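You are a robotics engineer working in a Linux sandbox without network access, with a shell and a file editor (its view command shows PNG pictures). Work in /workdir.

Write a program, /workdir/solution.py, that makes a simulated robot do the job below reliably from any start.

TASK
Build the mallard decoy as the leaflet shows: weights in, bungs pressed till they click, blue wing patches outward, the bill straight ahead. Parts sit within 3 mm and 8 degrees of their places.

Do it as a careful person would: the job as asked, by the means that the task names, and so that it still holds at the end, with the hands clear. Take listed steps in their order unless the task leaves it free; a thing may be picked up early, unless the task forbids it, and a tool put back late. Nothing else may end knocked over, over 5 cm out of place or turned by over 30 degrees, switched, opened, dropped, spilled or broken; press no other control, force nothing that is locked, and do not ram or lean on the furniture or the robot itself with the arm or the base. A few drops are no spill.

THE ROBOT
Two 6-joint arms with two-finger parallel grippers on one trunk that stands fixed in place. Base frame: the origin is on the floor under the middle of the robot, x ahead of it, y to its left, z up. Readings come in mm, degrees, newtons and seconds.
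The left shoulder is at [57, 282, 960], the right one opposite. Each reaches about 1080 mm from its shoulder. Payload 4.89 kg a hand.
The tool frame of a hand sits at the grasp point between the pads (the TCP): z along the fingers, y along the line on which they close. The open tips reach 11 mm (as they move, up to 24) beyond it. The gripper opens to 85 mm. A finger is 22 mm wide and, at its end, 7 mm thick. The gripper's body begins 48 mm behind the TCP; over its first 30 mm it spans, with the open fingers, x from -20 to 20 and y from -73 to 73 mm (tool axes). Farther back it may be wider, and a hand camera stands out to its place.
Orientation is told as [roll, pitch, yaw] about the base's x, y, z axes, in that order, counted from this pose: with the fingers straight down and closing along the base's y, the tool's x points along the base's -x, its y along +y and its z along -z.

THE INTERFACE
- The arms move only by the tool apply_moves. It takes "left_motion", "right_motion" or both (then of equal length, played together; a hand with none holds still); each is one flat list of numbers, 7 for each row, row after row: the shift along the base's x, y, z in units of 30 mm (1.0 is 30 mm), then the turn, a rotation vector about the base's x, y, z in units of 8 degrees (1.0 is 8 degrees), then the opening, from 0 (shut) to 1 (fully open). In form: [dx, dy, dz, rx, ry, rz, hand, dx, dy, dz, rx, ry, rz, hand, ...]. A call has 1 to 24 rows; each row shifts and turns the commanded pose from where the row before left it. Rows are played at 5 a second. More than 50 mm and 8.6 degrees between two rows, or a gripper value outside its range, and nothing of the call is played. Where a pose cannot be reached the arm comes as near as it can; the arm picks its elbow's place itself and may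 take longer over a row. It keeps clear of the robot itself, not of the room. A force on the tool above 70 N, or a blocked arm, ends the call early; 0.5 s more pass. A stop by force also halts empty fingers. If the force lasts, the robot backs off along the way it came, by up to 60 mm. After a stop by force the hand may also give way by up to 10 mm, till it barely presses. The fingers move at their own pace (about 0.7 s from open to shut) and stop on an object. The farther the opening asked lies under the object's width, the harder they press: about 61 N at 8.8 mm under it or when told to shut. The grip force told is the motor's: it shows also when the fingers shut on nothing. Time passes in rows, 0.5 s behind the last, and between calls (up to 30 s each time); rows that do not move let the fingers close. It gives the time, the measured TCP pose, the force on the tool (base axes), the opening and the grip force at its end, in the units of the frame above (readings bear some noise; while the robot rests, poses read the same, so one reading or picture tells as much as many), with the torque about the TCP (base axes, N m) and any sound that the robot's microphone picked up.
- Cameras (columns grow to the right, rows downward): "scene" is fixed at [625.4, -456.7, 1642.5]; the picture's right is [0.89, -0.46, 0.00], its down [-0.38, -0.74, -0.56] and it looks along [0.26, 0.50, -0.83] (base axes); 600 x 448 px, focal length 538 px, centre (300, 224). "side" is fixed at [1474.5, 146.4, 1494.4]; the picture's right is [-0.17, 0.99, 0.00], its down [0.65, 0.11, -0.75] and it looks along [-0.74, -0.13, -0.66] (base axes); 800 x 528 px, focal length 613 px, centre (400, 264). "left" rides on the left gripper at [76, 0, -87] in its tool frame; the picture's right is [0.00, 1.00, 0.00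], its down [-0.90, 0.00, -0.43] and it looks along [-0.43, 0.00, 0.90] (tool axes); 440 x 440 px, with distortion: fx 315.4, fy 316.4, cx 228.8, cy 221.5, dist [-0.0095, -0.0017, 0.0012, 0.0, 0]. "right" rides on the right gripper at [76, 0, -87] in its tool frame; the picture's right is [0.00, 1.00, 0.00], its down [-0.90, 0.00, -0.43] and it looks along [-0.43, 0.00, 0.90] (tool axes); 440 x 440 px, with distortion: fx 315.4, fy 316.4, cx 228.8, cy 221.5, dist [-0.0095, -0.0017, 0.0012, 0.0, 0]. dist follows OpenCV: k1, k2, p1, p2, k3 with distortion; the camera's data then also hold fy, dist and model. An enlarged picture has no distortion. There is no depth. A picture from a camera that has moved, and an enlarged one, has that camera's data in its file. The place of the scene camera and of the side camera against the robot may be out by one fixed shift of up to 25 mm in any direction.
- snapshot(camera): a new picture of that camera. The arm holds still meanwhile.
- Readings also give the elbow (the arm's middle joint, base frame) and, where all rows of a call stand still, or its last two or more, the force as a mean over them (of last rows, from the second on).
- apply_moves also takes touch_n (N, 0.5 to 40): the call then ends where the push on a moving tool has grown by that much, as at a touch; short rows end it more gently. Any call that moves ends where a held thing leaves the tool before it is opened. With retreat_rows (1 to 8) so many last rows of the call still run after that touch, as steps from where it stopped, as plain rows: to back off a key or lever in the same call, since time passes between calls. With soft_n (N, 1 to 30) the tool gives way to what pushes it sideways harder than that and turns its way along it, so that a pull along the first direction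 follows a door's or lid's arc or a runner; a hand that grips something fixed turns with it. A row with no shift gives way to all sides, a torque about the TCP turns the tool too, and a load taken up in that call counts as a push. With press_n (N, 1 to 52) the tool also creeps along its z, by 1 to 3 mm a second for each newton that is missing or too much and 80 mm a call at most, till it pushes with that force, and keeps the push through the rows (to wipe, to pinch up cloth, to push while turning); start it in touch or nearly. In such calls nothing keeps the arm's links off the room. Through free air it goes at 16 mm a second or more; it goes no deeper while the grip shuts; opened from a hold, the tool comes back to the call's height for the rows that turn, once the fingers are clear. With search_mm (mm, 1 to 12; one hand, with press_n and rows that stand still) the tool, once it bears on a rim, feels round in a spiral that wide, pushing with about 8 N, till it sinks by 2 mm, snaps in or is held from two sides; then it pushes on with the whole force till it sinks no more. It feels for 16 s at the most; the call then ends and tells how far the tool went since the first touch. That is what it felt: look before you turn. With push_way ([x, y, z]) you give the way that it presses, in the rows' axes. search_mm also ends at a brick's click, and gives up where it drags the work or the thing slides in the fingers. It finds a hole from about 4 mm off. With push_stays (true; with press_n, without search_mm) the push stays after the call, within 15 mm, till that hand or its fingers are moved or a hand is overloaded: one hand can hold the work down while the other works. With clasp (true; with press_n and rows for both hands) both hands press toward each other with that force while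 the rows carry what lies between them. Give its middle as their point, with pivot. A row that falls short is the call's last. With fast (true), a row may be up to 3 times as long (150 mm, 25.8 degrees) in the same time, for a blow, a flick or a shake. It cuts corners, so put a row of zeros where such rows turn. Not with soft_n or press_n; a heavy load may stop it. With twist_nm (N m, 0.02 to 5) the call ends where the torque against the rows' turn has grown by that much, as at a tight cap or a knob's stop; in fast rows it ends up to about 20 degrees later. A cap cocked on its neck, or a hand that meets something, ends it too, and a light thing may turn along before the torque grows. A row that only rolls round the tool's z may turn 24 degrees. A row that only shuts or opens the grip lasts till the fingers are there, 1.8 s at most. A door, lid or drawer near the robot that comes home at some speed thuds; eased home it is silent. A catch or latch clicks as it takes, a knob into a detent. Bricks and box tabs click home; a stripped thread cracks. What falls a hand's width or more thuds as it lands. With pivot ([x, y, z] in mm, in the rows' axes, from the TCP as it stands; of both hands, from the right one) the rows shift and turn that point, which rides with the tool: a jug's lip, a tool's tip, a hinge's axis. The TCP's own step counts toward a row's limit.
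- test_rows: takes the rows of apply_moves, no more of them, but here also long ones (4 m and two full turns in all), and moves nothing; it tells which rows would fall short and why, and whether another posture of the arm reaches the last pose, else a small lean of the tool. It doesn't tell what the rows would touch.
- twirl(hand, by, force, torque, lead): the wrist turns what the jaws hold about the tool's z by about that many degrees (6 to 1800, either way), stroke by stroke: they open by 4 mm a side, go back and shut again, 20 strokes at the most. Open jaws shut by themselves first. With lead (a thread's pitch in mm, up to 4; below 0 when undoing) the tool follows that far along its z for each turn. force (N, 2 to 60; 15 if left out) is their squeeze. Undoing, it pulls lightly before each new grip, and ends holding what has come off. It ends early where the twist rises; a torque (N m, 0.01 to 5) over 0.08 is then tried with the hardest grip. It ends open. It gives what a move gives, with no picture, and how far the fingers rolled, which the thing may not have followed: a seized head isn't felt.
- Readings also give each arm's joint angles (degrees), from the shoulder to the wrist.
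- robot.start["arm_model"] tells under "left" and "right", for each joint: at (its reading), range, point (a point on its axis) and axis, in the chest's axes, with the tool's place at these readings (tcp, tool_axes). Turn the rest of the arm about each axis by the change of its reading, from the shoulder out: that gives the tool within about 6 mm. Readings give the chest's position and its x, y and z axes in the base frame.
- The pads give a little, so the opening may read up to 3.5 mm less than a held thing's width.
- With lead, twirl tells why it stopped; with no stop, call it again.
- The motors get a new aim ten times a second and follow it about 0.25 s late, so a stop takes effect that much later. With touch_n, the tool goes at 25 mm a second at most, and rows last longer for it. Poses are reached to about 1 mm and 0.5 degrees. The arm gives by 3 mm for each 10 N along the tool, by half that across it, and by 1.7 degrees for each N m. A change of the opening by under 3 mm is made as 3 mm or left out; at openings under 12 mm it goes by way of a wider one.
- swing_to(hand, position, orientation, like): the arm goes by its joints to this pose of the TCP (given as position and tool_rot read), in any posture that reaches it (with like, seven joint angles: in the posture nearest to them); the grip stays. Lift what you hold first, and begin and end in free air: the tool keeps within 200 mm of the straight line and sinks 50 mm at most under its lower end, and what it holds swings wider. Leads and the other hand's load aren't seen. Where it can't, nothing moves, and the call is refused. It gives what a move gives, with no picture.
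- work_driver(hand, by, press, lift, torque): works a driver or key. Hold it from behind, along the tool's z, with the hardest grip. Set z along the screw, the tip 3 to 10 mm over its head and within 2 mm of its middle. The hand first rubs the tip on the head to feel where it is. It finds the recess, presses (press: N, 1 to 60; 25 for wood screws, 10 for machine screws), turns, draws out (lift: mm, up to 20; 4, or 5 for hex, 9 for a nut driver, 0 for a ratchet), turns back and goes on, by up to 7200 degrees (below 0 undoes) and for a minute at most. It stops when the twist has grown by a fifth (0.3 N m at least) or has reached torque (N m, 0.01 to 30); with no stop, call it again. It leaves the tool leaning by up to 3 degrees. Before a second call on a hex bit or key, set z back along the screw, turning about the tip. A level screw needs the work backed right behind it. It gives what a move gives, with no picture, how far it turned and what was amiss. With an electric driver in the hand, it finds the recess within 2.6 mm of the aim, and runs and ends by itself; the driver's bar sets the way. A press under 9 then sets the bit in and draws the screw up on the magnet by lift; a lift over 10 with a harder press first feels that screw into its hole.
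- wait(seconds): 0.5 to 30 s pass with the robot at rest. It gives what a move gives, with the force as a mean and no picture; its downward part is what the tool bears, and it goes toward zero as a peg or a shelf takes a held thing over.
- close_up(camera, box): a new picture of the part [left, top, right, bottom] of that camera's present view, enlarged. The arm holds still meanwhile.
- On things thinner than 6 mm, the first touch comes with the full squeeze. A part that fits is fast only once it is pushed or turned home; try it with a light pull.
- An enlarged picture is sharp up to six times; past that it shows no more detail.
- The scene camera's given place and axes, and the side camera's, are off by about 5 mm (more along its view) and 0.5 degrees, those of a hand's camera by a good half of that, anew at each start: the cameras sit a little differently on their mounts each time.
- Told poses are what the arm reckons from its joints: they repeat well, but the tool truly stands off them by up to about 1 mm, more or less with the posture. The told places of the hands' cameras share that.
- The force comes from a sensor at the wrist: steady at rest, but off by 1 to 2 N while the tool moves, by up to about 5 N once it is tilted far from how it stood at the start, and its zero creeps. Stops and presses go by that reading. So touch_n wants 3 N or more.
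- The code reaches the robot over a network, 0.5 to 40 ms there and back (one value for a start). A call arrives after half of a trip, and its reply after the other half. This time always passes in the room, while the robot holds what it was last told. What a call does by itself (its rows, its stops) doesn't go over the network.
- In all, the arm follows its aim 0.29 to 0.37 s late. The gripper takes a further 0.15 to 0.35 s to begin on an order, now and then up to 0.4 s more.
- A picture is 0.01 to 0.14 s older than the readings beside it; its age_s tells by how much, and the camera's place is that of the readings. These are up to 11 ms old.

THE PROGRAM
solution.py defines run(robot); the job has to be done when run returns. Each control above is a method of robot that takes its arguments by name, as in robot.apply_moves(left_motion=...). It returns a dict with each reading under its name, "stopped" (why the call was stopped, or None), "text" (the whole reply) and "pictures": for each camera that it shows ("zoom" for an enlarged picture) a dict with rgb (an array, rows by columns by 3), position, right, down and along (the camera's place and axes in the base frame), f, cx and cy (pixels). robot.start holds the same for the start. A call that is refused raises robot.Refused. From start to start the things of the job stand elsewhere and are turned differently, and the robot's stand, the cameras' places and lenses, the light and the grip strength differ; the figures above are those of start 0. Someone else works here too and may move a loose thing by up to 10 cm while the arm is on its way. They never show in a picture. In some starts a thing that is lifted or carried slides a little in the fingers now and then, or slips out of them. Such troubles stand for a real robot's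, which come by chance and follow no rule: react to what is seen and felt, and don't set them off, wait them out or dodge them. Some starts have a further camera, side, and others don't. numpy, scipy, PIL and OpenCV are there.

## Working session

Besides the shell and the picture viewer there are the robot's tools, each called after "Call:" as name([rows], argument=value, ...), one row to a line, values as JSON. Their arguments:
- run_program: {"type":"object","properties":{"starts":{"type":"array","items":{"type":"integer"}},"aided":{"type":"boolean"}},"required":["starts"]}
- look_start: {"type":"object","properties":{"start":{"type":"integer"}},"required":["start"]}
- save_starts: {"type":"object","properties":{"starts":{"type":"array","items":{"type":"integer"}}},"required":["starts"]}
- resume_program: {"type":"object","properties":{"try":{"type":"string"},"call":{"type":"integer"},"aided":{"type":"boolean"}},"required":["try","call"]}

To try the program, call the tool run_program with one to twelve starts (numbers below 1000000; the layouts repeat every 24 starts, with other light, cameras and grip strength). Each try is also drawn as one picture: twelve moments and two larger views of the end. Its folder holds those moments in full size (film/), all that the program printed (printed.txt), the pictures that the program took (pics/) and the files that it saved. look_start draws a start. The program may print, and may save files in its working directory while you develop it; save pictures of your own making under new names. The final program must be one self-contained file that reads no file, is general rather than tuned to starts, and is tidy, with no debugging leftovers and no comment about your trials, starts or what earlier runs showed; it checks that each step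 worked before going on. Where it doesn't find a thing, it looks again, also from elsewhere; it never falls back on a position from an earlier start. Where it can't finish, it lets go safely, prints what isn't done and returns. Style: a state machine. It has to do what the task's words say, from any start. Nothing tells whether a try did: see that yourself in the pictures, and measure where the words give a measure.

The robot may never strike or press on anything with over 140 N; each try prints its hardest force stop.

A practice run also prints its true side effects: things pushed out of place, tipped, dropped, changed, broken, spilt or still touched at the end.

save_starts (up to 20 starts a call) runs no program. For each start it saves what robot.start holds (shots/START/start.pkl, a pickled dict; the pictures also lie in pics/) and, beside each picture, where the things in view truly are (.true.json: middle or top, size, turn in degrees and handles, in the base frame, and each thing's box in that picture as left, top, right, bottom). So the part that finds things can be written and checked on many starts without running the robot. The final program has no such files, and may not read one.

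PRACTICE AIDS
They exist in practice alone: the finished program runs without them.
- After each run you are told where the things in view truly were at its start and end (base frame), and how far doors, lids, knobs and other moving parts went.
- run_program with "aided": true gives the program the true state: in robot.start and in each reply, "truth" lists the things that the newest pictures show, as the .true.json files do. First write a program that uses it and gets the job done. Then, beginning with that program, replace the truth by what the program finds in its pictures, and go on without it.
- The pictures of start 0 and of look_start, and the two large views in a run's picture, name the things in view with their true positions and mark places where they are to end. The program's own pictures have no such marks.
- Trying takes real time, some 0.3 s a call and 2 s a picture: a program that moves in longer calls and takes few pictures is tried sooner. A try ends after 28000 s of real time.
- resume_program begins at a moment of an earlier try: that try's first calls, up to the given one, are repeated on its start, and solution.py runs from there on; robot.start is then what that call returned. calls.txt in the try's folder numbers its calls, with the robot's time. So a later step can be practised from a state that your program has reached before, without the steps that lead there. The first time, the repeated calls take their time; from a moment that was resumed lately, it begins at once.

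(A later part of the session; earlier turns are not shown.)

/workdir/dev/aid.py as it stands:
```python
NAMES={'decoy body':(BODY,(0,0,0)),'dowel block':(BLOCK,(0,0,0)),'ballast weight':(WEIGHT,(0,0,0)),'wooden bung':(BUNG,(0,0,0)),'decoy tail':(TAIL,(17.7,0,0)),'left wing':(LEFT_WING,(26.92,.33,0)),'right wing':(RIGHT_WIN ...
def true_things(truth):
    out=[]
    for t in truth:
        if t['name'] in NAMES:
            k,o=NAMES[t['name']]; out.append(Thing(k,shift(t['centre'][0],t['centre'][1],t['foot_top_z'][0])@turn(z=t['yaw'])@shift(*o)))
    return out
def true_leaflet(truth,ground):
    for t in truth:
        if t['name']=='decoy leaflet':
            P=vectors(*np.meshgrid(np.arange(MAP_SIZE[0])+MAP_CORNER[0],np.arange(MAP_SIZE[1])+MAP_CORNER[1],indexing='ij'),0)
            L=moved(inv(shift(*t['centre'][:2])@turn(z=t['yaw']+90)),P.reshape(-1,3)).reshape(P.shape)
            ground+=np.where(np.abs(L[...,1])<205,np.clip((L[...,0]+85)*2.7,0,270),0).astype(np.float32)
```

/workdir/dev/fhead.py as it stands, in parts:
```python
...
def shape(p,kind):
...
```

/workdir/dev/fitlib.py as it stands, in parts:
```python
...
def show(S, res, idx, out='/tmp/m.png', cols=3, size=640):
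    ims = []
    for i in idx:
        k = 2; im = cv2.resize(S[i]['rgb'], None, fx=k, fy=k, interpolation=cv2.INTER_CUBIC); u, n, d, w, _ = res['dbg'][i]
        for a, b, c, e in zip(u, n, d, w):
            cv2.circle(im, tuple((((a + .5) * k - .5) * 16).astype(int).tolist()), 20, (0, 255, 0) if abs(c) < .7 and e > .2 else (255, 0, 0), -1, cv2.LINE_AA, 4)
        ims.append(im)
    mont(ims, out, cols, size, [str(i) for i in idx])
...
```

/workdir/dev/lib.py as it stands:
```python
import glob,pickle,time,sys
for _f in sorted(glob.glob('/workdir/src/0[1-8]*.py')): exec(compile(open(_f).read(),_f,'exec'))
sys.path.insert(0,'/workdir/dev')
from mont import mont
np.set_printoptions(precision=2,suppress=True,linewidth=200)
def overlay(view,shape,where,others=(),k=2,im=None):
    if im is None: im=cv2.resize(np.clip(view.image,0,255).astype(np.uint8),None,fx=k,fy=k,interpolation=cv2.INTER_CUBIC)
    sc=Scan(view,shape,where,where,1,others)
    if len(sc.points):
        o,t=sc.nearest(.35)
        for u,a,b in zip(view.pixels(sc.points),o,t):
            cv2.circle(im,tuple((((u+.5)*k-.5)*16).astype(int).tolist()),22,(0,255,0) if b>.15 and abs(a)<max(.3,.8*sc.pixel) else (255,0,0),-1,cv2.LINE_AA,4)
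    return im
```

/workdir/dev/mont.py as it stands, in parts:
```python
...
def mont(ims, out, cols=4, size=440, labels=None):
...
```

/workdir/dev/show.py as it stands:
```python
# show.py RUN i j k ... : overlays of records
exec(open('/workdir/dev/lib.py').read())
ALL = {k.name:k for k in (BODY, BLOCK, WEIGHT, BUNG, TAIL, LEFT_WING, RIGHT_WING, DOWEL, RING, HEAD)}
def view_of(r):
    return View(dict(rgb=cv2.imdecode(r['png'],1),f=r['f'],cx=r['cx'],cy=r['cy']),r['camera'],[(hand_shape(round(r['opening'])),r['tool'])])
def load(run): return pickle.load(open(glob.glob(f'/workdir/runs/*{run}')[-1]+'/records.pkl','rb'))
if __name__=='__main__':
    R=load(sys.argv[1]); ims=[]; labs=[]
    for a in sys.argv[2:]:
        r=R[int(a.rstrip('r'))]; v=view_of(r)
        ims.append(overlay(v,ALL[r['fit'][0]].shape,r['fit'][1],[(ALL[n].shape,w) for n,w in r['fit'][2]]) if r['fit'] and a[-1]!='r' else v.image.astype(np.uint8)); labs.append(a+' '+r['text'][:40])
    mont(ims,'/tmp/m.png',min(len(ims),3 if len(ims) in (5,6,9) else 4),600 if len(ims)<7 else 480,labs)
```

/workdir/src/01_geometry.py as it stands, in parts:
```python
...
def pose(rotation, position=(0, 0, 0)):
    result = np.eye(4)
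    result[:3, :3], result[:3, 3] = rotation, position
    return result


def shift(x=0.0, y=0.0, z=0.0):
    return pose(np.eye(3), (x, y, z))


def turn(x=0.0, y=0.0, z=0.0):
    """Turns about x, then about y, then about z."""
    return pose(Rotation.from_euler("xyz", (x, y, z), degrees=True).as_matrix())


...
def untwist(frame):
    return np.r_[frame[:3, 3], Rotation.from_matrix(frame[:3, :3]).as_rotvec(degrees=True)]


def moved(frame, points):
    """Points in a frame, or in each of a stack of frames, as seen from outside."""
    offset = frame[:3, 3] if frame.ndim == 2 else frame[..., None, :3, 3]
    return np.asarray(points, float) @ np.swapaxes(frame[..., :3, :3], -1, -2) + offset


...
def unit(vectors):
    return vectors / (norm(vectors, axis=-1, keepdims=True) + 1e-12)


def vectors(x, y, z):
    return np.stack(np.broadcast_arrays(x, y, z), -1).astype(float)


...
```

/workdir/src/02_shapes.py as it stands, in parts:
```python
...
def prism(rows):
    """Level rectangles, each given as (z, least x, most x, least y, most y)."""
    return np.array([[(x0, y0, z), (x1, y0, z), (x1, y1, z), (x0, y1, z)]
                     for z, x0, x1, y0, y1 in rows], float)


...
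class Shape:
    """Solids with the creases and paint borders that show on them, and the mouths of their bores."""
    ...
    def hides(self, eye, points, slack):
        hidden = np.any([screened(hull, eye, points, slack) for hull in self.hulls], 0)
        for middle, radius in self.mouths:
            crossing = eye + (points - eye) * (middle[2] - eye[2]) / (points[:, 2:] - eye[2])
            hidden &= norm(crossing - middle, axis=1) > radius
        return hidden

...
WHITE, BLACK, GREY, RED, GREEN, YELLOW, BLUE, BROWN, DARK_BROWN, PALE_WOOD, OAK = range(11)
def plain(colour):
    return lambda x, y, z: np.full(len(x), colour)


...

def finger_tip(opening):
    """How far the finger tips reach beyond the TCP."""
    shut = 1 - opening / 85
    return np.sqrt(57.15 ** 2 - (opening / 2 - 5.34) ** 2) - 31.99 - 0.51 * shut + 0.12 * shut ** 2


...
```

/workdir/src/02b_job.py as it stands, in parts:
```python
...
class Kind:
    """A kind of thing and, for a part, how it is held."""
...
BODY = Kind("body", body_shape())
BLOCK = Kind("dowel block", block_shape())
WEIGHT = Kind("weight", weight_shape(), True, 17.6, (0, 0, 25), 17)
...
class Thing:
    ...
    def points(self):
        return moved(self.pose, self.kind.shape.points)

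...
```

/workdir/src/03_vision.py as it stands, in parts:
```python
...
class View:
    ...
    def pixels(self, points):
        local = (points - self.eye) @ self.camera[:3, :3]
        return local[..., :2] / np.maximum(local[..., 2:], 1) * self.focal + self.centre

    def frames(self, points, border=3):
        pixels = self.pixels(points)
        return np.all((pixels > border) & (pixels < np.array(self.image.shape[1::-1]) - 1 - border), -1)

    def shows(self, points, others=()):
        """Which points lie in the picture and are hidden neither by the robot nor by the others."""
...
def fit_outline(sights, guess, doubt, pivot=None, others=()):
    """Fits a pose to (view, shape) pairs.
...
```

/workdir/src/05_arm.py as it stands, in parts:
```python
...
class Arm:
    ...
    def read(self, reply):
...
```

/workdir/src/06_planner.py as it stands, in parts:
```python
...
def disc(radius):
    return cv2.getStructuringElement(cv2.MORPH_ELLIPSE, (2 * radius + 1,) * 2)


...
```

View /workdir/start0/pics/000_scene.png

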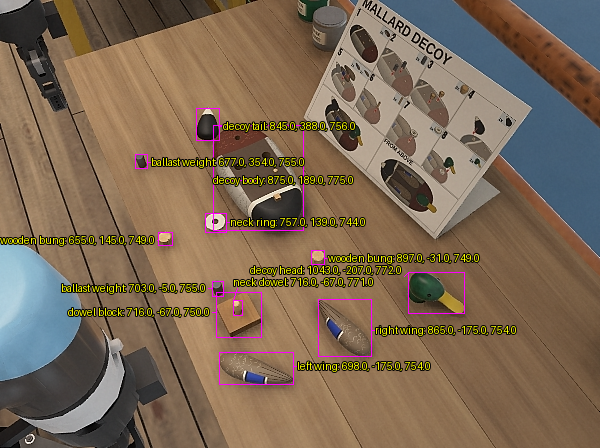

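```bash
cd /workdir; cat dev/mont.py dev/x2.py; OMP_NUM_THREADS=1 python3 dev/show.py 015_start31 0r 1r 2r 3r 4r 5r 6r 7r 8r 9r 10r 11r; ls shots/3 shots/3/pics; nproc; free -g
```

```text
import sys, cv2, numpy as np
def mont(ims, out, cols=4, size=440, labels=None):
    t=[]
    for i,im in enumerate(ims):
        if isinstance(im,str): lab=im.split('/')[-1]; im=cv2.imread(im)
        else: lab=labels[i] if labels else str(i); im=np.ascontiguousarray(im[...,::-1]) if im.ndim==3 else cv2.cvtColor(im,cv2.COLOR_GRAY2BGR)
        k=size/max(im.shape[:2]); im=cv2.resize(im,None,fx=k,fy=k,interpolation=cv2.INTER_AREA if k<1 else cv2.INTER_CUBIC)
        c=np.zeros((size,size,3),np.uint8); c[:im.shape[0],:im.shape[1]]=im[:size,:size]; cv2.putText(c,lab,(3,14),0,.45,(0,255,255),1); t.append(c)
    while len(t)%cols: t.append(t[0]*0)
    cv2.imwrite(out,np.vstack([np.hstack(t[i:i+cols]) for i in range(0,len(t),cols)]))
if __name__=='__main__':
    mont(sys.argv[3:],'/tmp/m.png',int(sys.argv[1]),int(sys.argv[2]))
def drop_all(b):
    rng = np.random.default_rng(int(abs(b.robot.start['left_position'][0] * 1000 + b.robot.start['right_position'][1] * 10)))
    w = b.world
    order = [STEPS[i] for i in rng.permutation([0, 2, 4, 5, 6, 7, 9, 8, 3])[:8]]
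    used = []
    for step in order:
        parts = [p for p in w.loose if p.kind is step.kind and p not in used]
        job = plan_transfer(w, parts[0], step, b.arms)
        if not job: continue
        arm, part = job.arm, job.part
        tool = part.pose @ job.grip; near, hover = way_out(tool)
        b.travel(arm, hover, job.width + PICK_SWEEP)
        if not arm.move(near, tool, pace=12, touch_n=6, rest=1): arm.move(*way_out(arm.pose)); continue
        arm.move(opening=0); w.loose.remove(part); arm.load = Thing(part.kind, inv(job.grip))
        goal = shift(z=60) @ w.body.pose @ step.seat(step.meets) @ turn(z=heading(job.goal) - heading(w.body.pose)) @ job.grip if job.final else shift(z=50) @ job.goal @ job.grip
        arm.move(shift(z=APPROACH) @ arm.pose, rest=0)
        poses = route(w, arm, goal)[:-1]
        steps, last = [], arm.pose
        for g in poses:
            st = np.r_[g[:3, 3] - last[:3, 3], untwist(g @ inv(last))[3:]]; c = int(max(norm(st[:3]) / 40, norm(st[3:]) / 8)) + 1
            steps += [st / c / (30, 30, 30, 8, 8, 8)] * c; last = g
        k = int(rng.integers(1, len(steps) + 1)); steps = steps[:k + 2]
        rows = [[*s, 0 if i < k else 1] for i, s in enumerate(steps)] + [[0] * 6 + [1]] * 3
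        for f in range(0, len(rows), 24): arm.read(b.robot.apply_moves(**{arm.name + '_motion': np.ravel(rows[f:f + 24]).tolist()}))
        arm.order = FULLY_OPEN; arm.load = None
        print('dropped', step.kind.name, arm.pose[:3, 3], flush=True)
        arm.move(shift(z=30, x=-10) @ arm.pose, rest=0)
def plan(b):
    if not hasattr(b, 'dropped'):
        b.dropped = True; drop_all(b); globals()['aided_survey'] = lambda b: None
        return State.SURVEY
    seen = []
    for r in RECORDS[-6:]:
        for t in r['truth']:
            if t['name'] in NAMES and not any(t['name'] == o['name'] and norm(np.subtract(t['centre'], o['centre'])) < 5 for o in seen): seen.append(t)
    print(' | '.join(f"{t['name'].split()[-1]} z{t['centre'][2]:.0f} t{t['tilt']}" for t in seen))
    return State.END
Builder.plan = plan
shots/3:
pics
start.pkl

shots/3/pics:
000_left.json
000_left.png
000_left.true.json
000_right.json
000_right.png
000_right.true.json
000_scene.json
000_scene.png
000_scene.true.json
000_side.json
000_side.png
000_side.true.json
2
               total        used        free      shared  buff/cache   available
Mem:               3           0           3           0           0           3
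Swap:              0           0           0
```

View /tmp/m.png

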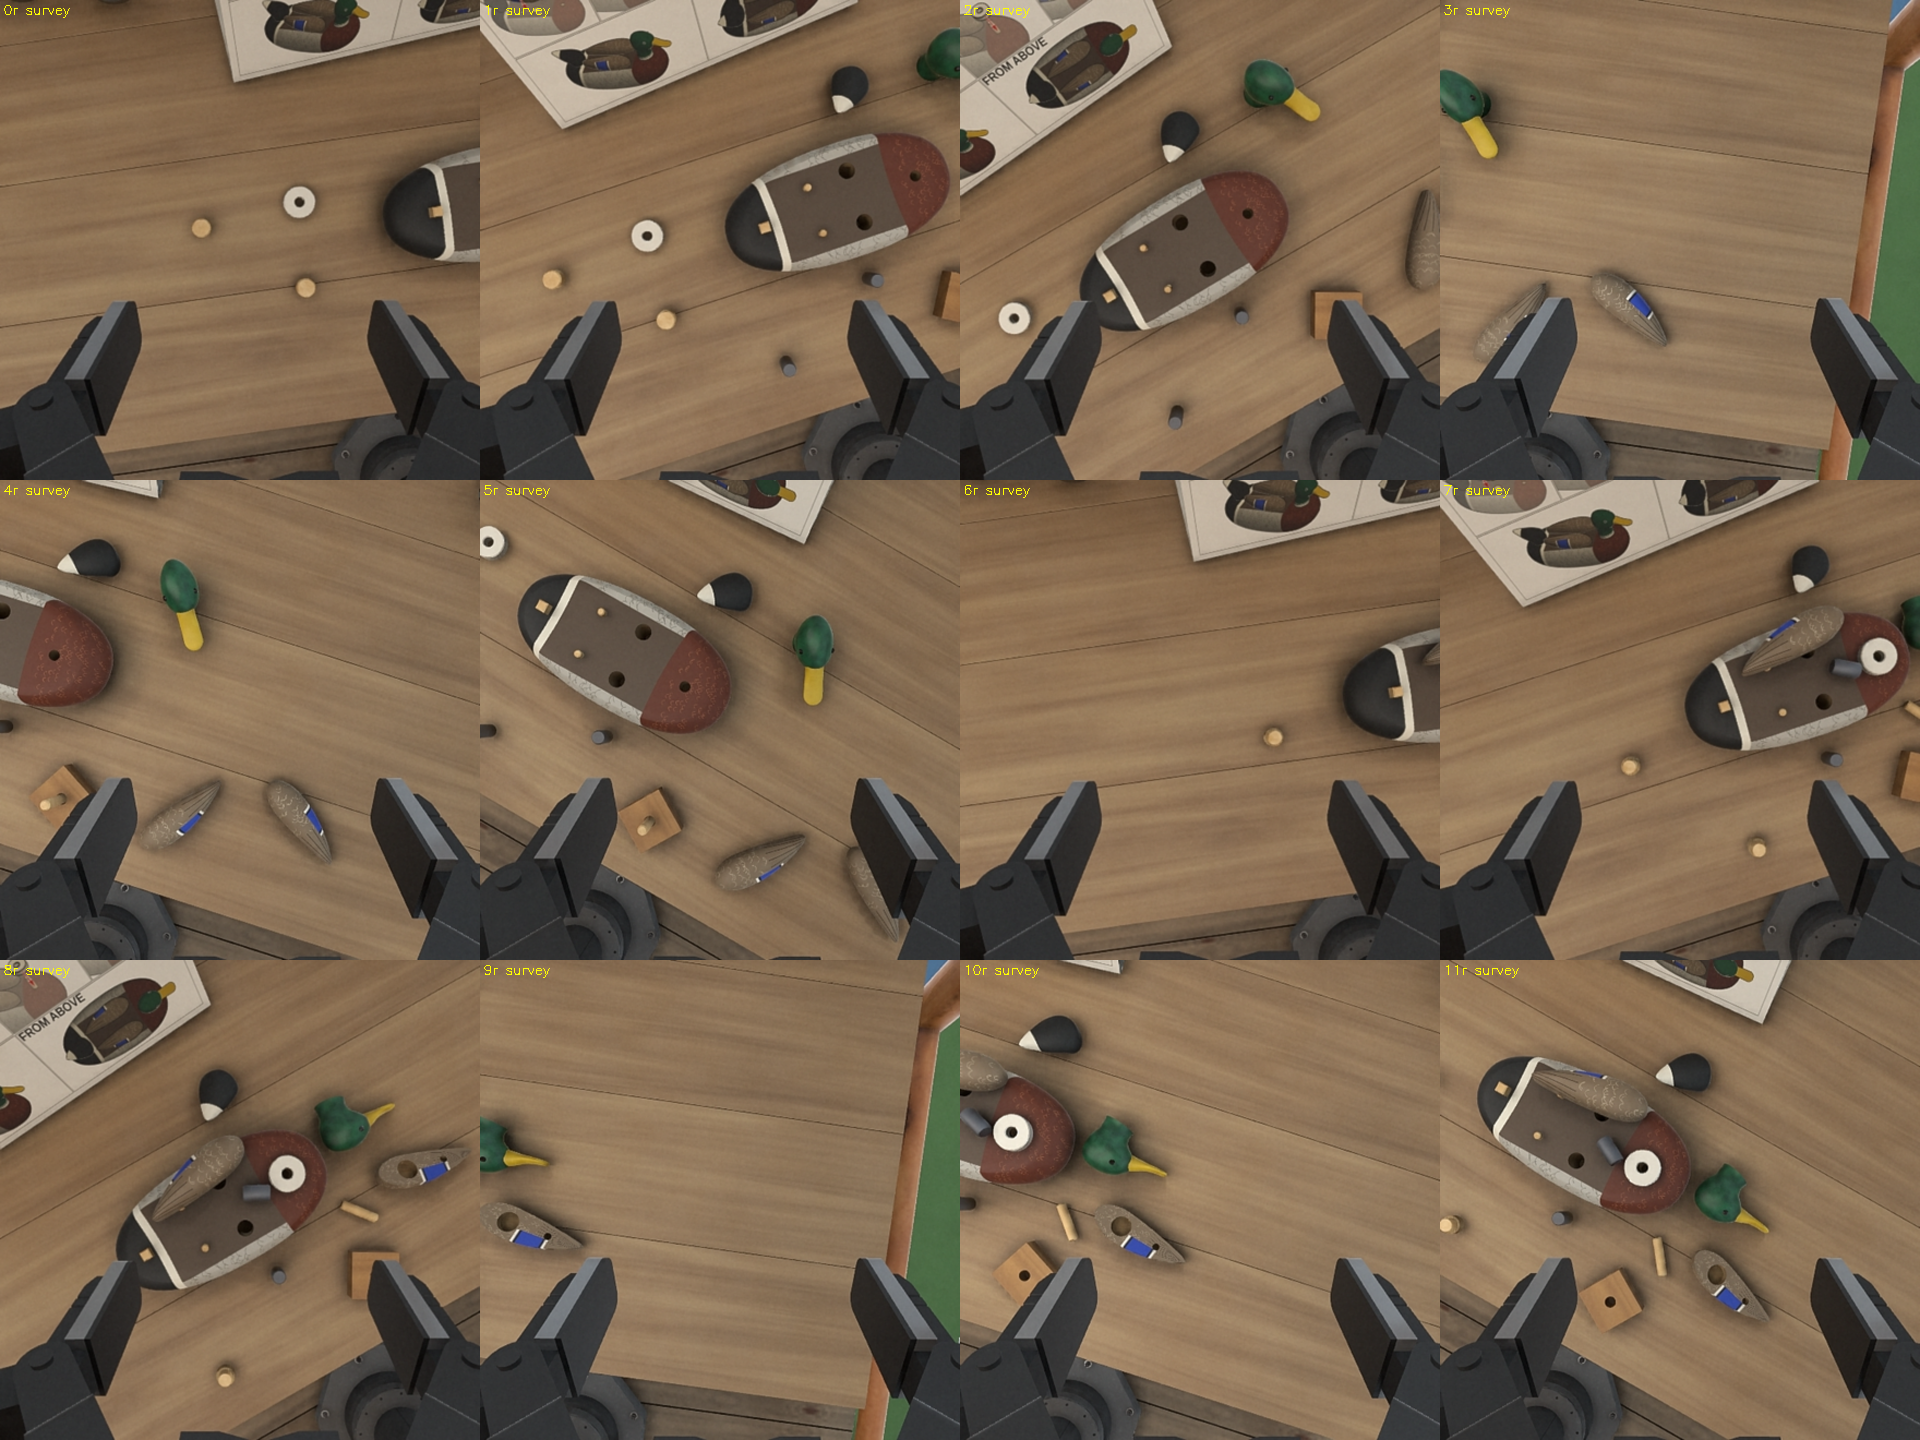

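```bash
cd /workdir; cat > dev/data.py <<'EOF'
exec(open('/workdir/dev/show.py').read().split("if __name__")[0])
exec(open('/workdir/dev/aid.py').read())
RUNS=[r.split('/')[-1] for r in sorted(glob.glob('/workdir/runs/01[245]_*')) if glob.glob(r+'/records.pkl')]
def seen_in(R):
    seen=[]
    for r in R:
        for t in r['truth']:
            if not any(t['name']==o['name'] and norm(np.subtract(t['centre'],o['centre']))<5 for o in seen): seen.append(t)
    return seen
def ground_of(v,z=740):
    u,w=np.meshgrid(np.arange(440),np.arange(440)); d=vectors((u-v.centre[0])/v.focal,(w-v.centre[1])/v.focal,1)@v.camera[:3,:3].T
    return v.eye+d*((z-v.eye[2])/d[...,2:])
EOF
cat > /tmp/a.py <<'EOF'
exec(open('/workdir/dev/data.py').read())
for run in RUNS:
    R=load(run); S=[r for r in R if r['text'].startswith('survey')][:6]
    out=[]
    for r in S:
        v=view_of(r); g=ground_of(v); m=(g[...,0]>720)&(g[...,0]<1040)&(np.abs(g[...,1])<600)
        out.append(str(np.median(v.image[m],0).astype(int)))
    print(run,len(R),*out)
print([t for t in seen_in(S) if 'leaf' in t['name']])
EOF
OMP_NUM_THREADS=1 python3 /tmp/a.py; python3 dev/mont.py 3 640 shots/{1,2,3,4,5,6}/pics/000_scene.png
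```

```text
012_start14 96 [190 157 122] [171 141 110] [167 137 106] [151 131 104] [143 123  98] [150 130 103]
012_start4 147 [142 119  92] [142 118  92] [131 108  84] [142 121  97] [157 133 106] [154 130 103]
012_start5 99 [155 129  99] [152 126  96] [134 111  84] [127 107  83] [131 110  86] [124 103  80]
012_start9 122 [168 137 107] [162 131 103] [167 134 106] [144 132 112] [122 112  93] [135 123 103]
014_start0 87 [176 140 102] [170 134  98] [151 119  87] [159 132 100] [165 135 102] [162 132  98]
014_start1 54 [150 127 100] [145 122  96] [148 124  97] [140 111  86] [120  95  73] [136 108  82]
014_start2 129 [135 111  84] [131 107  81] [131 108  83] [144 118  92] [150 123  95] [153 124  95]
014_start3 109 [158 133 103] [143 120  92] [125 105  80] [136 113  86] [133 110  83] [148 122  91]
015_start30 12 [195 155 115] [194 155 113] [159 125  90] [151 120  87] [145 115  82] [161 127  90]
015_start31 12 [131 104  77] [136 107  79] [134 107  79] [145 120  92] [136 112  86] [131 107  81]
015_start32 12 [131 106  83] [141 114  89] [125 101  80] [111  96  78] [115  99  80] [112  96  77]
015_start34 12 [151 124  95] [131 107  82] [124 102  78] [135 113  89] [124 104  82] [117  97  75]
015_start35 12 [137 111  85] [132 107  81] [116  94  71] [110  90  68] [112  92  69] [100  81  60]
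015_start36 12 [142 118  92] [134 111  85] [133 110  84] [134 109  82] [124 100  75] [126 100  75]
015_start37 12 [153 126  96] [157 128  98] [139 113  86] [128 107  83] [130 109  84] [129 107  82]
015_start39 12 [161 130  96] [151 122  90] [134 108  79] [122 102  80] [124 104  82] [124 103  81]
015_start40 12 [142 122  98] [130 112  90] [120 103  81] [121 100  80] [127 105  84] [131 108  85]
015_start41 12 [129 109  87] [116  98  78] [106  91  72] [127 106  85] [114  95  75] [126 104  82]
015_start42 12 [153 123  91] [134 107  79] [124  99  73] [139 108  80] [163 126  94] [143 109  80]
015_start43 12 [142 119  89] [151 127  96] [136 113  85] [144 118  93] [131 107  84] [144 117  91]
[{'name': 'decoy leaflet', 'centre': [1206.0, 64.0, 873.0], 'size': [420.0, 193.0, 265.0], 'yaw': -91.0, 'tilt': 0, 'foot_top_z': [740.0, 1005.0]}]
```

View /tmp/m.png

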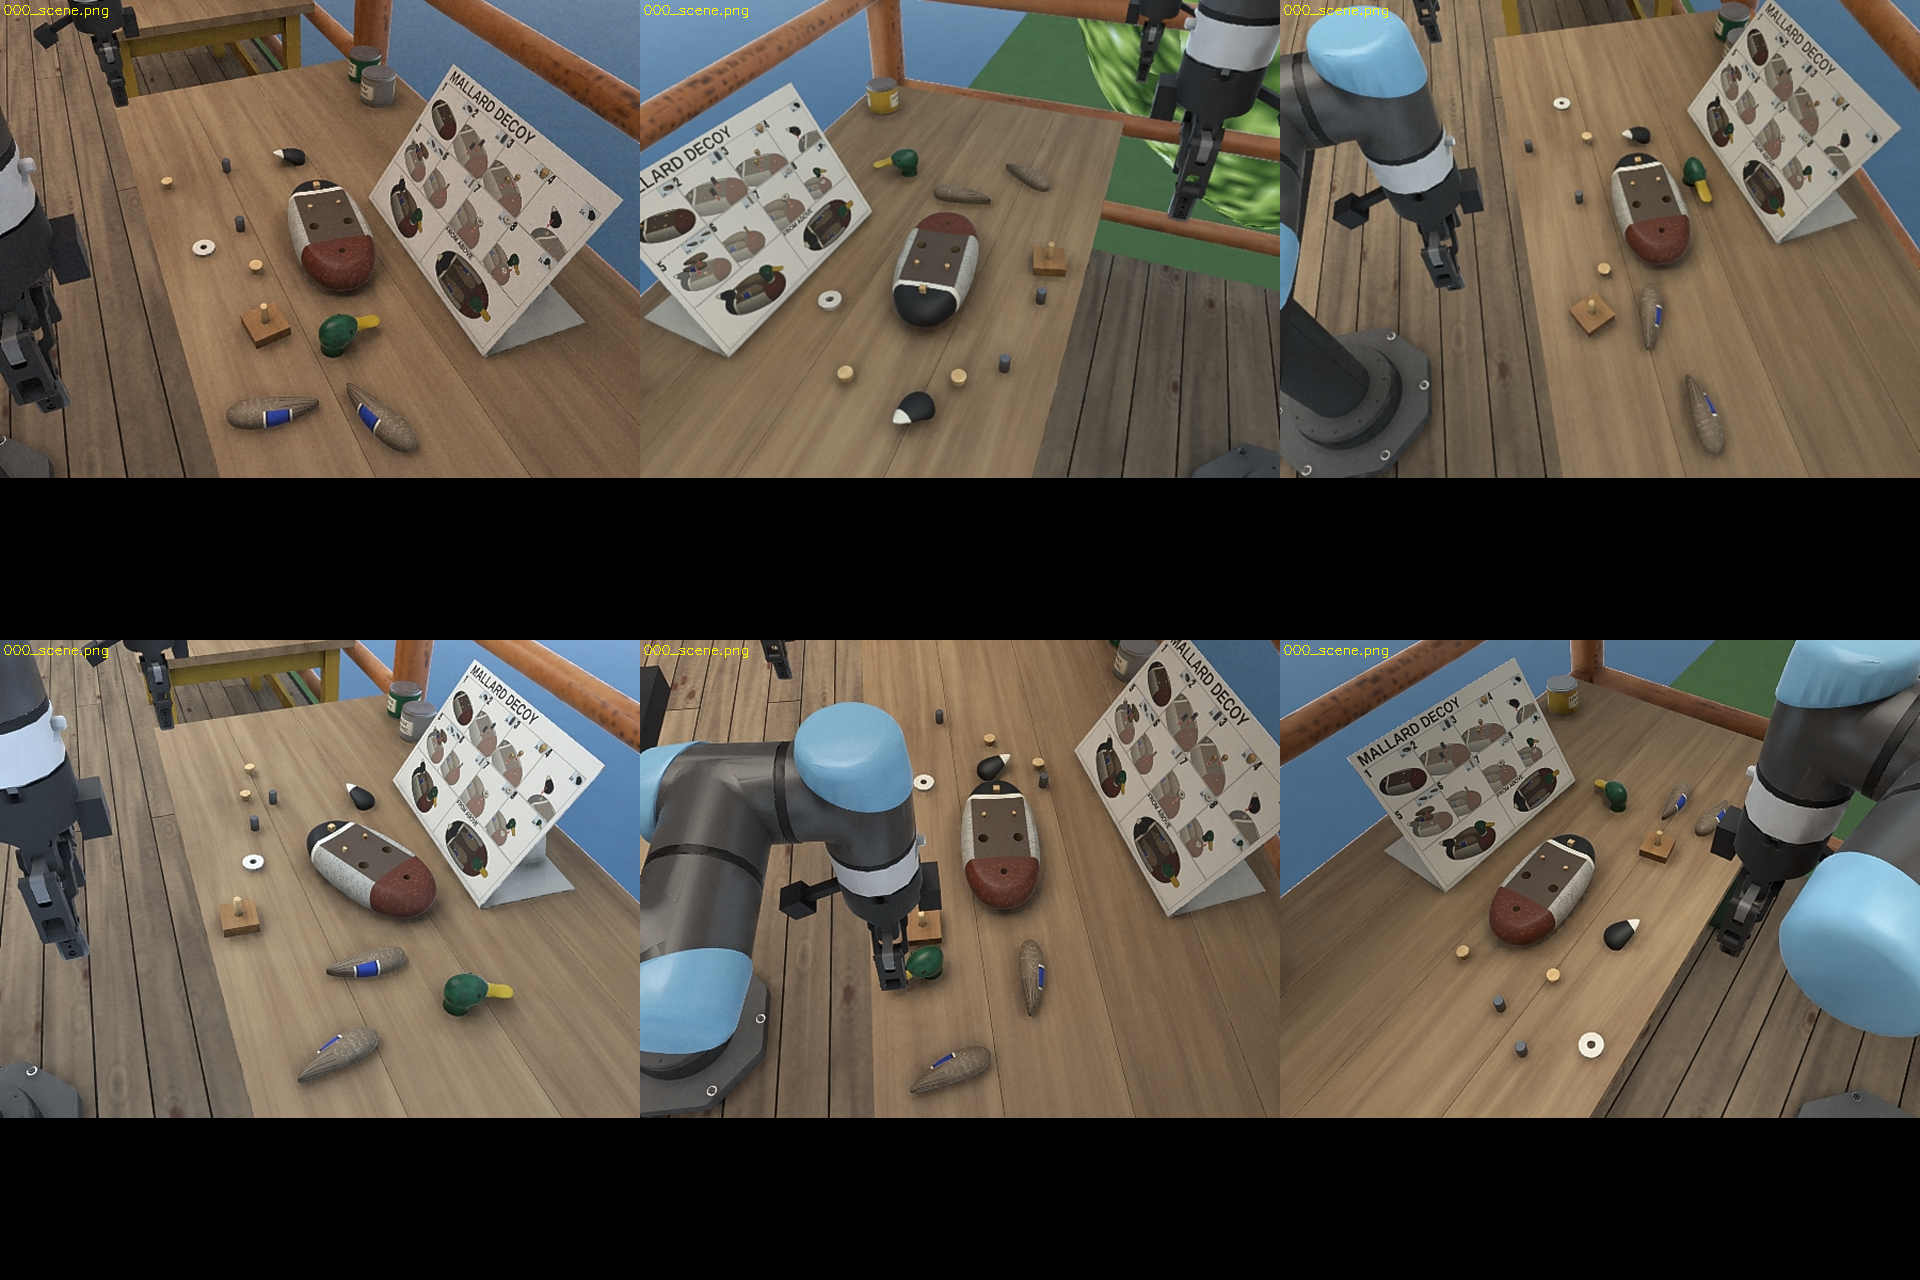

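```bash
cd /workdir; cat > /tmp/a.py <<'EOF'
exec(open('/workdir/dev/data.py').read())
def leaf(x0=-96.5,top=36,h=265,w=210):
    return Shape([prism([(0,x0,96,-w,w),(h,top,top+3,-w,w)])],spacing=10)
L=leaf(); ims=[];labs=[]
for run in RUNS[::2]:
    R=load(run); S=[r for r in R if r['text'].startswith('survey')][:6]
    t=[t for t in seen_in(S) if 'leaf' in t['name']][0]
    P=shift(*t['centre'][:2],740)@turn(z=t['yaw']+90)
    V=[view_of(r) for r in S]
    f=fit_outline([(v,L) for v in V],P,(4,4,3,.5,2,1))
    print(run,t['centre'],t['size'],f.support,f.count,untwist(inv(P)@f.pose))
    if len(ims)<12:
        for i in (1,2,5): ims.append(overlay(V[i],L,P)); labs.append(run)
mont(ims,'/tmp/m.png',4,480,labs)
EOF
OMP_NUM_THREADS=1 python3 /tmp/a.py
```

```text
012_start14 [1199.0, -43.0, 873.0] [420.0, 193.0, 265.0] 0.8375 400 [ 1.05 -0.93  1.16 -0.14  0.84 -0.04]
012_start5 [1181.0, 48.0, 873.0] [420.0, 193.0, 265.0] 0.9831578947368421 475 [2.09 2.52 1.47 0.13 0.89 0.15]
014_start0 [1181.0, 123.0, 873.0] [420.0, 193.0, 265.0] 0.7674418604651163 430 [ 3.36  0.2   1.83  0.13  0.14 -0.13]
014_start2 [1187.0, 172.0, 873.0] [420.0, 193.0, 265.0] 0.9731051344743277 409 [ 0.01 -0.65  1.45 -0.19  1.3   0.32]
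015_start30 [1161.0, -20.0, 873.0] [420.0, 193.0, 265.0] 0.862708719851577 539 [-0.62 -0.49  0.66  0.04  1.67  0.19]
015_start32 [1188.0, 111.0, 873.0] [420.0, 193.0, 265.0] 0.9736842105263158 418 [ 1.45 -0.31  0.24  0.21 -0.13  0.49]
015_start35 [1189.0, 81.0, 873.0] [420.0, 193.0, 265.0] 0.9839449541284404 436 [ 0.8   0.66  1.14  0.05  2.08 -0.07]
015_start37 [1166.0, 158.0, 873.0] [420.0, 193.0, 265.0] 0.815677966101695 472 [ 1.95 -0.39  2.75 -0.    1.27  0.08]
015_start40 [1134.0, -115.0, 873.0] [420.0, 193.0, 265.0] 0.9620034542314335 579 [0.13 0.69 0.49 0.37 0.47 0.15]
015_start42 [1177.0, 89.0, 873.0] [420.0, 193.0, 265.0] 0.9769392033542977 477 [ 1.14 -1.89  0.56 -0.02  1.48  0.1 ]
```

View /tmp/m.png

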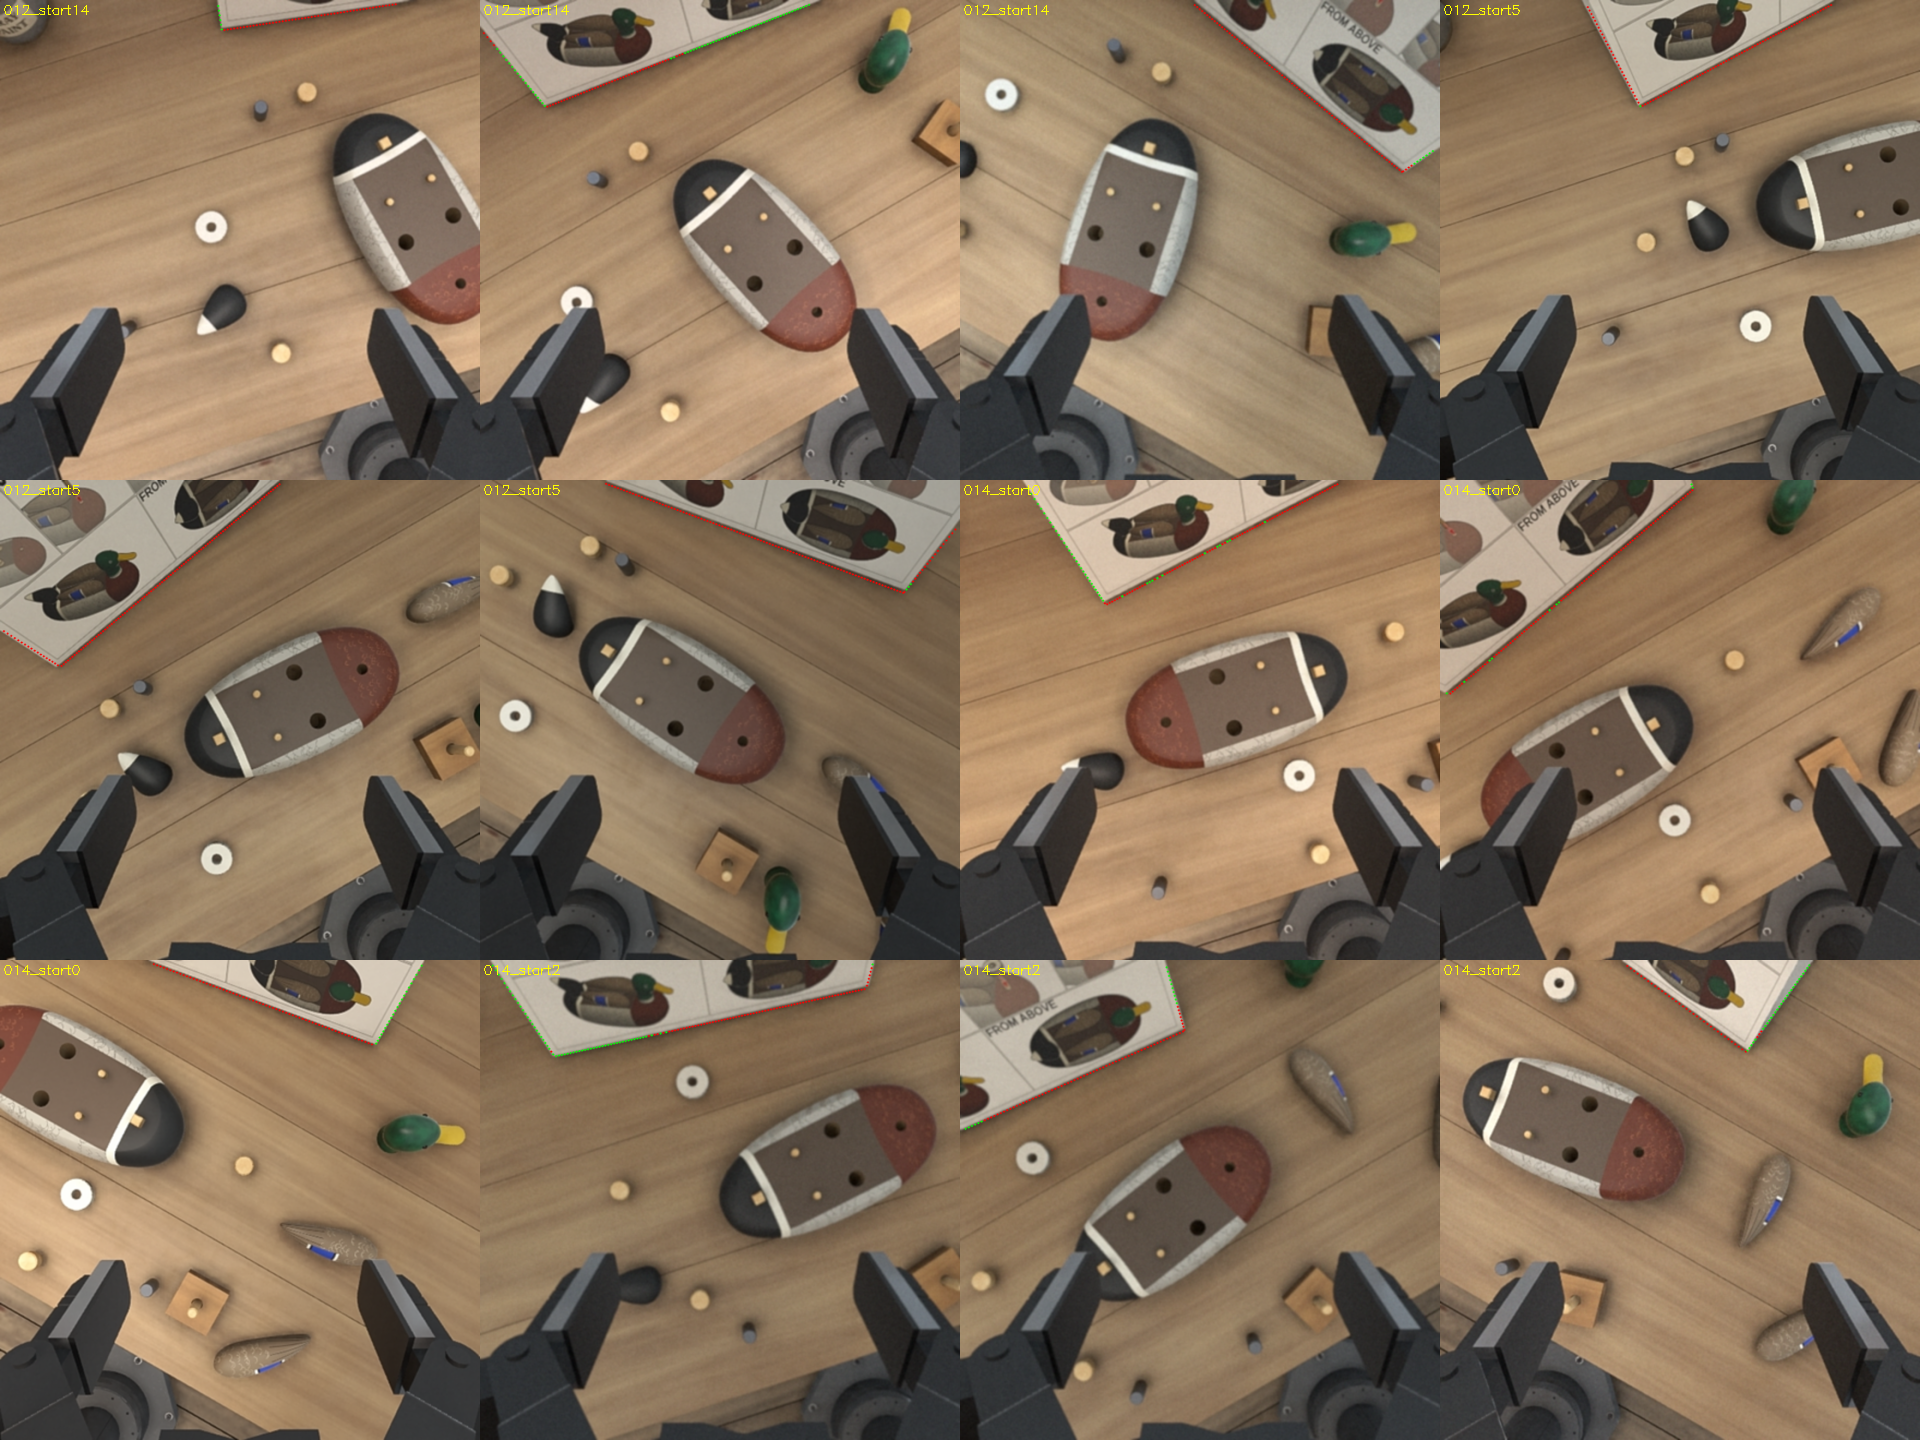

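```bash
cd /workdir; cat >> src/02_shapes.py <<'EOF'
EOF
python3 - <<'EOF'
import re
p='/workdir/src/02_shapes.py'; s=open(p).read()
if 'def leaflet_shape' not in s:
    s=s.replace('''def finger_tip(opening):''','''def leaflet_shape():
    return Shape([prism([(0, -95, 96, -210, 210), (265, 41, 44, -210, 210)])], (), plain(WHITE), spacing=4)


def finger_tip(opening):''')
open(p,'w').write(s)
p='/workdir/src/02b_job.py'; s=open(p).read()
if 'LEAFLET' not in s:
    s=s.replace('''BLOCK = Kind(''','''LEAFLET = Kind("leaflet", leaflet_shape())
BLOCK = Kind(''')
open(p,'w').write(s)
EOF
cat > /tmp/col.py <<'EOF'
exec(open('/workdir/dev/data.py').read())
TONES=np.array([[1,-1,0],[0,-1,1],[1/3,1/3,1/3]],np.float32).T
def local(v,usable):
    tone=np.log(v.image+12)@TONES
    small=tone[::4,::4]; u=usable[::4,::4]
    base=np.median(small[u],0)+0*small
    for spread in ((.05,.05,.4),(.035,.035,.25),(.03,.03,.15)):
        w=(u*np.exp(-.5*np.sum(((small-base)/spread)**2,-1))).astype(np.float32)[...,None]
        base=(cv2.GaussianBlur(small*w,(0,0),7)+.01*base)/(cv2.GaussianBlur(w,(0,0),7)[...,None]+.01)
    return tone-cv2.resize(base.astype(np.float32),tone.shape[1::-1])
samples={}; ims=[]
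for run in RUNS:
    R=load(run); S=[r for r in R if r['text'].startswith('survey')][:6]
    seen=seen_in(S); T=true_things(seen); V=[view_of(r) for r in S]
    t=[t for t in seen if 'leaf' in t['name']][0]; T.append(Thing(LEAFLET,shift(*t['centre'][:2],740)@turn(z=t['yaw']+90)))
    for vi,v in enumerate(V):
        g=ground_of(v); us=cv2.erode(cv2.resize(v.shows(g[2::4,2::4].reshape(-1,3)).reshape(110,110).astype(np.uint8),(440,440),interpolation=0),disc(4))>0
        us&=(g[...,0]>615)&(g[...,0]<1200)&(np.abs(g[...,1])<620)
        d=local(v,us); cover=np.zeros((440,440),np.uint8)
        for th in T:
            oth=[(o.kind.shape,o.pose) for o in T if o is not th]; sh=th.kind.shape
            cv2.fillConvexPoly(cover,cv2.convexHull(np.clip(v.pixels(th.points()),-3000,3000).astype(np.int32)),1)
            if not v.frames(th.points()).any(): continue
            f=fit_outline([(v,sh)],th.pose,(2.5,2.5,.1,0,0,0),None,oth)
            if f.support<.5: continue
            P=moved(f.pose,sh.points); N=sh.normals@f.pose[:3,:3].T; c=np.sum(N*unit(v.eye-P),1)
            ok=(c>.3)&v.shows(P,oth)&(np.random.rand(len(P))<c*min(1,600/len(P))); px=np.rint(v.pixels(P[ok])).astype(int)
            k=~sh.hides(moved(inv(f.pose),v.eye),sh.points[ok],.6)&us[px[:,1],px[:,0]]
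            for cl,nz,val in zip(sh.colours[ok][k],N[ok][k][:,2],d[px[k,1],px[k,0]]): samples.setdefault((th.kind.name,cl),[]).append([nz,*val])
        near=cv2.dilate(cover,disc(14))>0; cov=cv2.dilate(cover,disc(2))>0
        samples.setdefault(('table',11),[]).extend(np.c_[np.ones(len(d[us&~near][::200])),d[us&~near][::200]].tolist())
        samples.setdefault(('shadow',11),[]).extend(np.c_[np.ones(len(d[us&near&~cov][::30])),d[us&near&~cov][::30]].tolist())
        if vi in(1,5) and len(ims)<6: ims.append(np.clip(128+d*(500,500,150),0,255).astype(np.uint8)*us[...,None])
pickle.dump(samples,open('/tmp/samples.pkl','wb'))
names='WHITE BLACK GREY RED GREEN YELLOW BLUE BROWN DARK_BROWN PALE_WOOD OAK TABLE'.split()
np.set_printoptions(precision=3)
for (k,cl),s in sorted(samples.items(),key=lambda a:a[0][1]):
    s=np.array(s)
    for lab,m in (('top',s[:,0]>.6),('side',s[:,0]<=.6)):
        if m.sum()>20: q=np.percentile(s[m,1:],[16,50,84],axis=0); print(f'{names[cl]:10}{k:12}{lab:5}{m.sum():6}',q[1],(q[2]-q[0])/2)
mont(ims,'/tmp/m.png',3,600)
EOF
time OMP_NUM_THREADS=1 python3 /tmp/col.py
```

```text
WHITE     tail        top    1092 [-0.15   0.161  0.525] [0.013 0.015 0.09 ]
WHITE     tail        side    149 [-0.125  0.139  0.268] [0.023 0.022 0.161]
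WHITE     ring        top    7937 [-0.149  0.175  0.528] [0.013 0.015 0.048]
WHITE     ring        side    660 [-0.098  0.12  -0.209] [0.038 0.043 0.258]
WHITE     body        top    1420 [-0.152  0.166  0.394] [0.016 0.02  0.169]
WHITE     body        side    416 [-0.137  0.144  0.192] [0.019 0.023 0.1  ]
WHITE     leaflet     side   2383 [-0.142  0.167  0.436] [0.052 0.049 0.519]
WHITE     left wing   top      48 [-0.135  0.177  0.476] [0.026 0.027 0.137]
WHITE     left wing   side     31 [-0.131  0.172  0.325] [0.025 0.022 0.176]
WHITE     right wing  top      64 [-0.147  0.195  0.413] [0.019 0.041 0.238]
WHITE     right wing  side     34 [-0.143  0.182  0.342] [0.03  0.03  0.277]
BLACK     tail        top    7442 [-0.17   0.219 -0.804] [0.026 0.03  0.171]
BLACK     tail        side   1326 [-0.107  0.156 -1.036] [0.064 0.071 0.193]
BLACK     body        top    1366 [-0.172  0.22  -0.675] [0.026 0.031 0.176]
BLACK     body        side    319 [-0.148  0.198 -0.938] [0.039 0.045 0.121]
GREY      weight      top    5319 [-0.157  0.235 -0.071] [0.044 0.049 0.127]
GREY      weight      side   2976 [-0.043  0.093 -0.775] [0.05  0.077 0.142]
RED       body        top    2501 [ 0.232  0.086 -0.356] [0.042 0.027 0.115]
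RED       body        side    468 [ 0.27   0.053 -0.614] [0.068 0.059 0.13 ]
GREEN     head        top    2251 [-0.612  0.016 -0.474] [0.103 0.055 0.154]
GREEN     head        side   2056 [-0.554 -0.079 -0.708] [0.199 0.06  0.162]
YELLOW    head        top     504 [-0.022 -0.527  0.067] [0.016 0.143 0.08 ]
YELLOW    head        side    106 [-0.007 -0.473 -0.065] [0.024 0.121 0.1  ]
BLUE      left wing   top     296 [-0.297  0.799 -0.271] [0.115 0.198 0.123]
BLUE      left wing   side    120 [-0.342  0.873 -0.466] [0.1   0.133 0.179]
BLUE      right wing  top     417 [-0.344  0.85  -0.287] [0.108 0.169 0.108]
BLUE      right wing  side    228 [-0.326  0.829 -0.407] [0.12  0.201 0.12 ]
BROWN     left wing   top    4742 [-0.049  0.058 -0.057] [0.019 0.02  0.099]
BROWN     left wing   side   1446 [-0.032  0.047 -0.359] [0.031 0.034 0.185]
BROWN     right wing  top    6793 [-0.05   0.062 -0.065] [0.018 0.021 0.105]
BROWN     right wing  side   1619 [-0.036  0.052 -0.308] [0.033 0.038 0.153]
DARK_BROWNring        top    1189 [-0.101  0.117 -0.292] [0.053 0.055 0.434]
DARK_BROWNbody        top    4775 [-0.052  0.112 -0.193] [0.017 0.021 0.071]
PALE_WOOD bung        top    9042 [-0.018 -0.052  0.317] [0.021 0.024 0.057]
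PALE_WOOD bung        side   1272 [ 0.02  -0.077 -0.313] [0.028 0.042 0.183]
PALE_WOOD body        top      50 [-0.031 -0.042  0.393] [0.033 0.041 0.107]
PALE_WOOD dowel       top     895 [-0.02  -0.05   0.314] [0.021 0.022 0.119]
PALE_WOOD dowel       side   1598 [ 0.026 -0.083 -0.244] [0.03  0.029 0.215]
OAK       dowel block top    6720 [ 0.077 -0.1   -0.019] [0.012 0.022 0.052]
OAK       dowel block side    778 [ 0.111 -0.136 -0.726] [0.036 0.063 0.152]
TABLE     table       top   52366 [-0.    -0.     0.009] [0.009 0.009 0.038]
TABLE     shadow      top   67689 [-0.     0.004 -0.054] [0.01  0.012 0.089]
real	1m0.576s
user	0m58.294s
sys	0m1.107s
```

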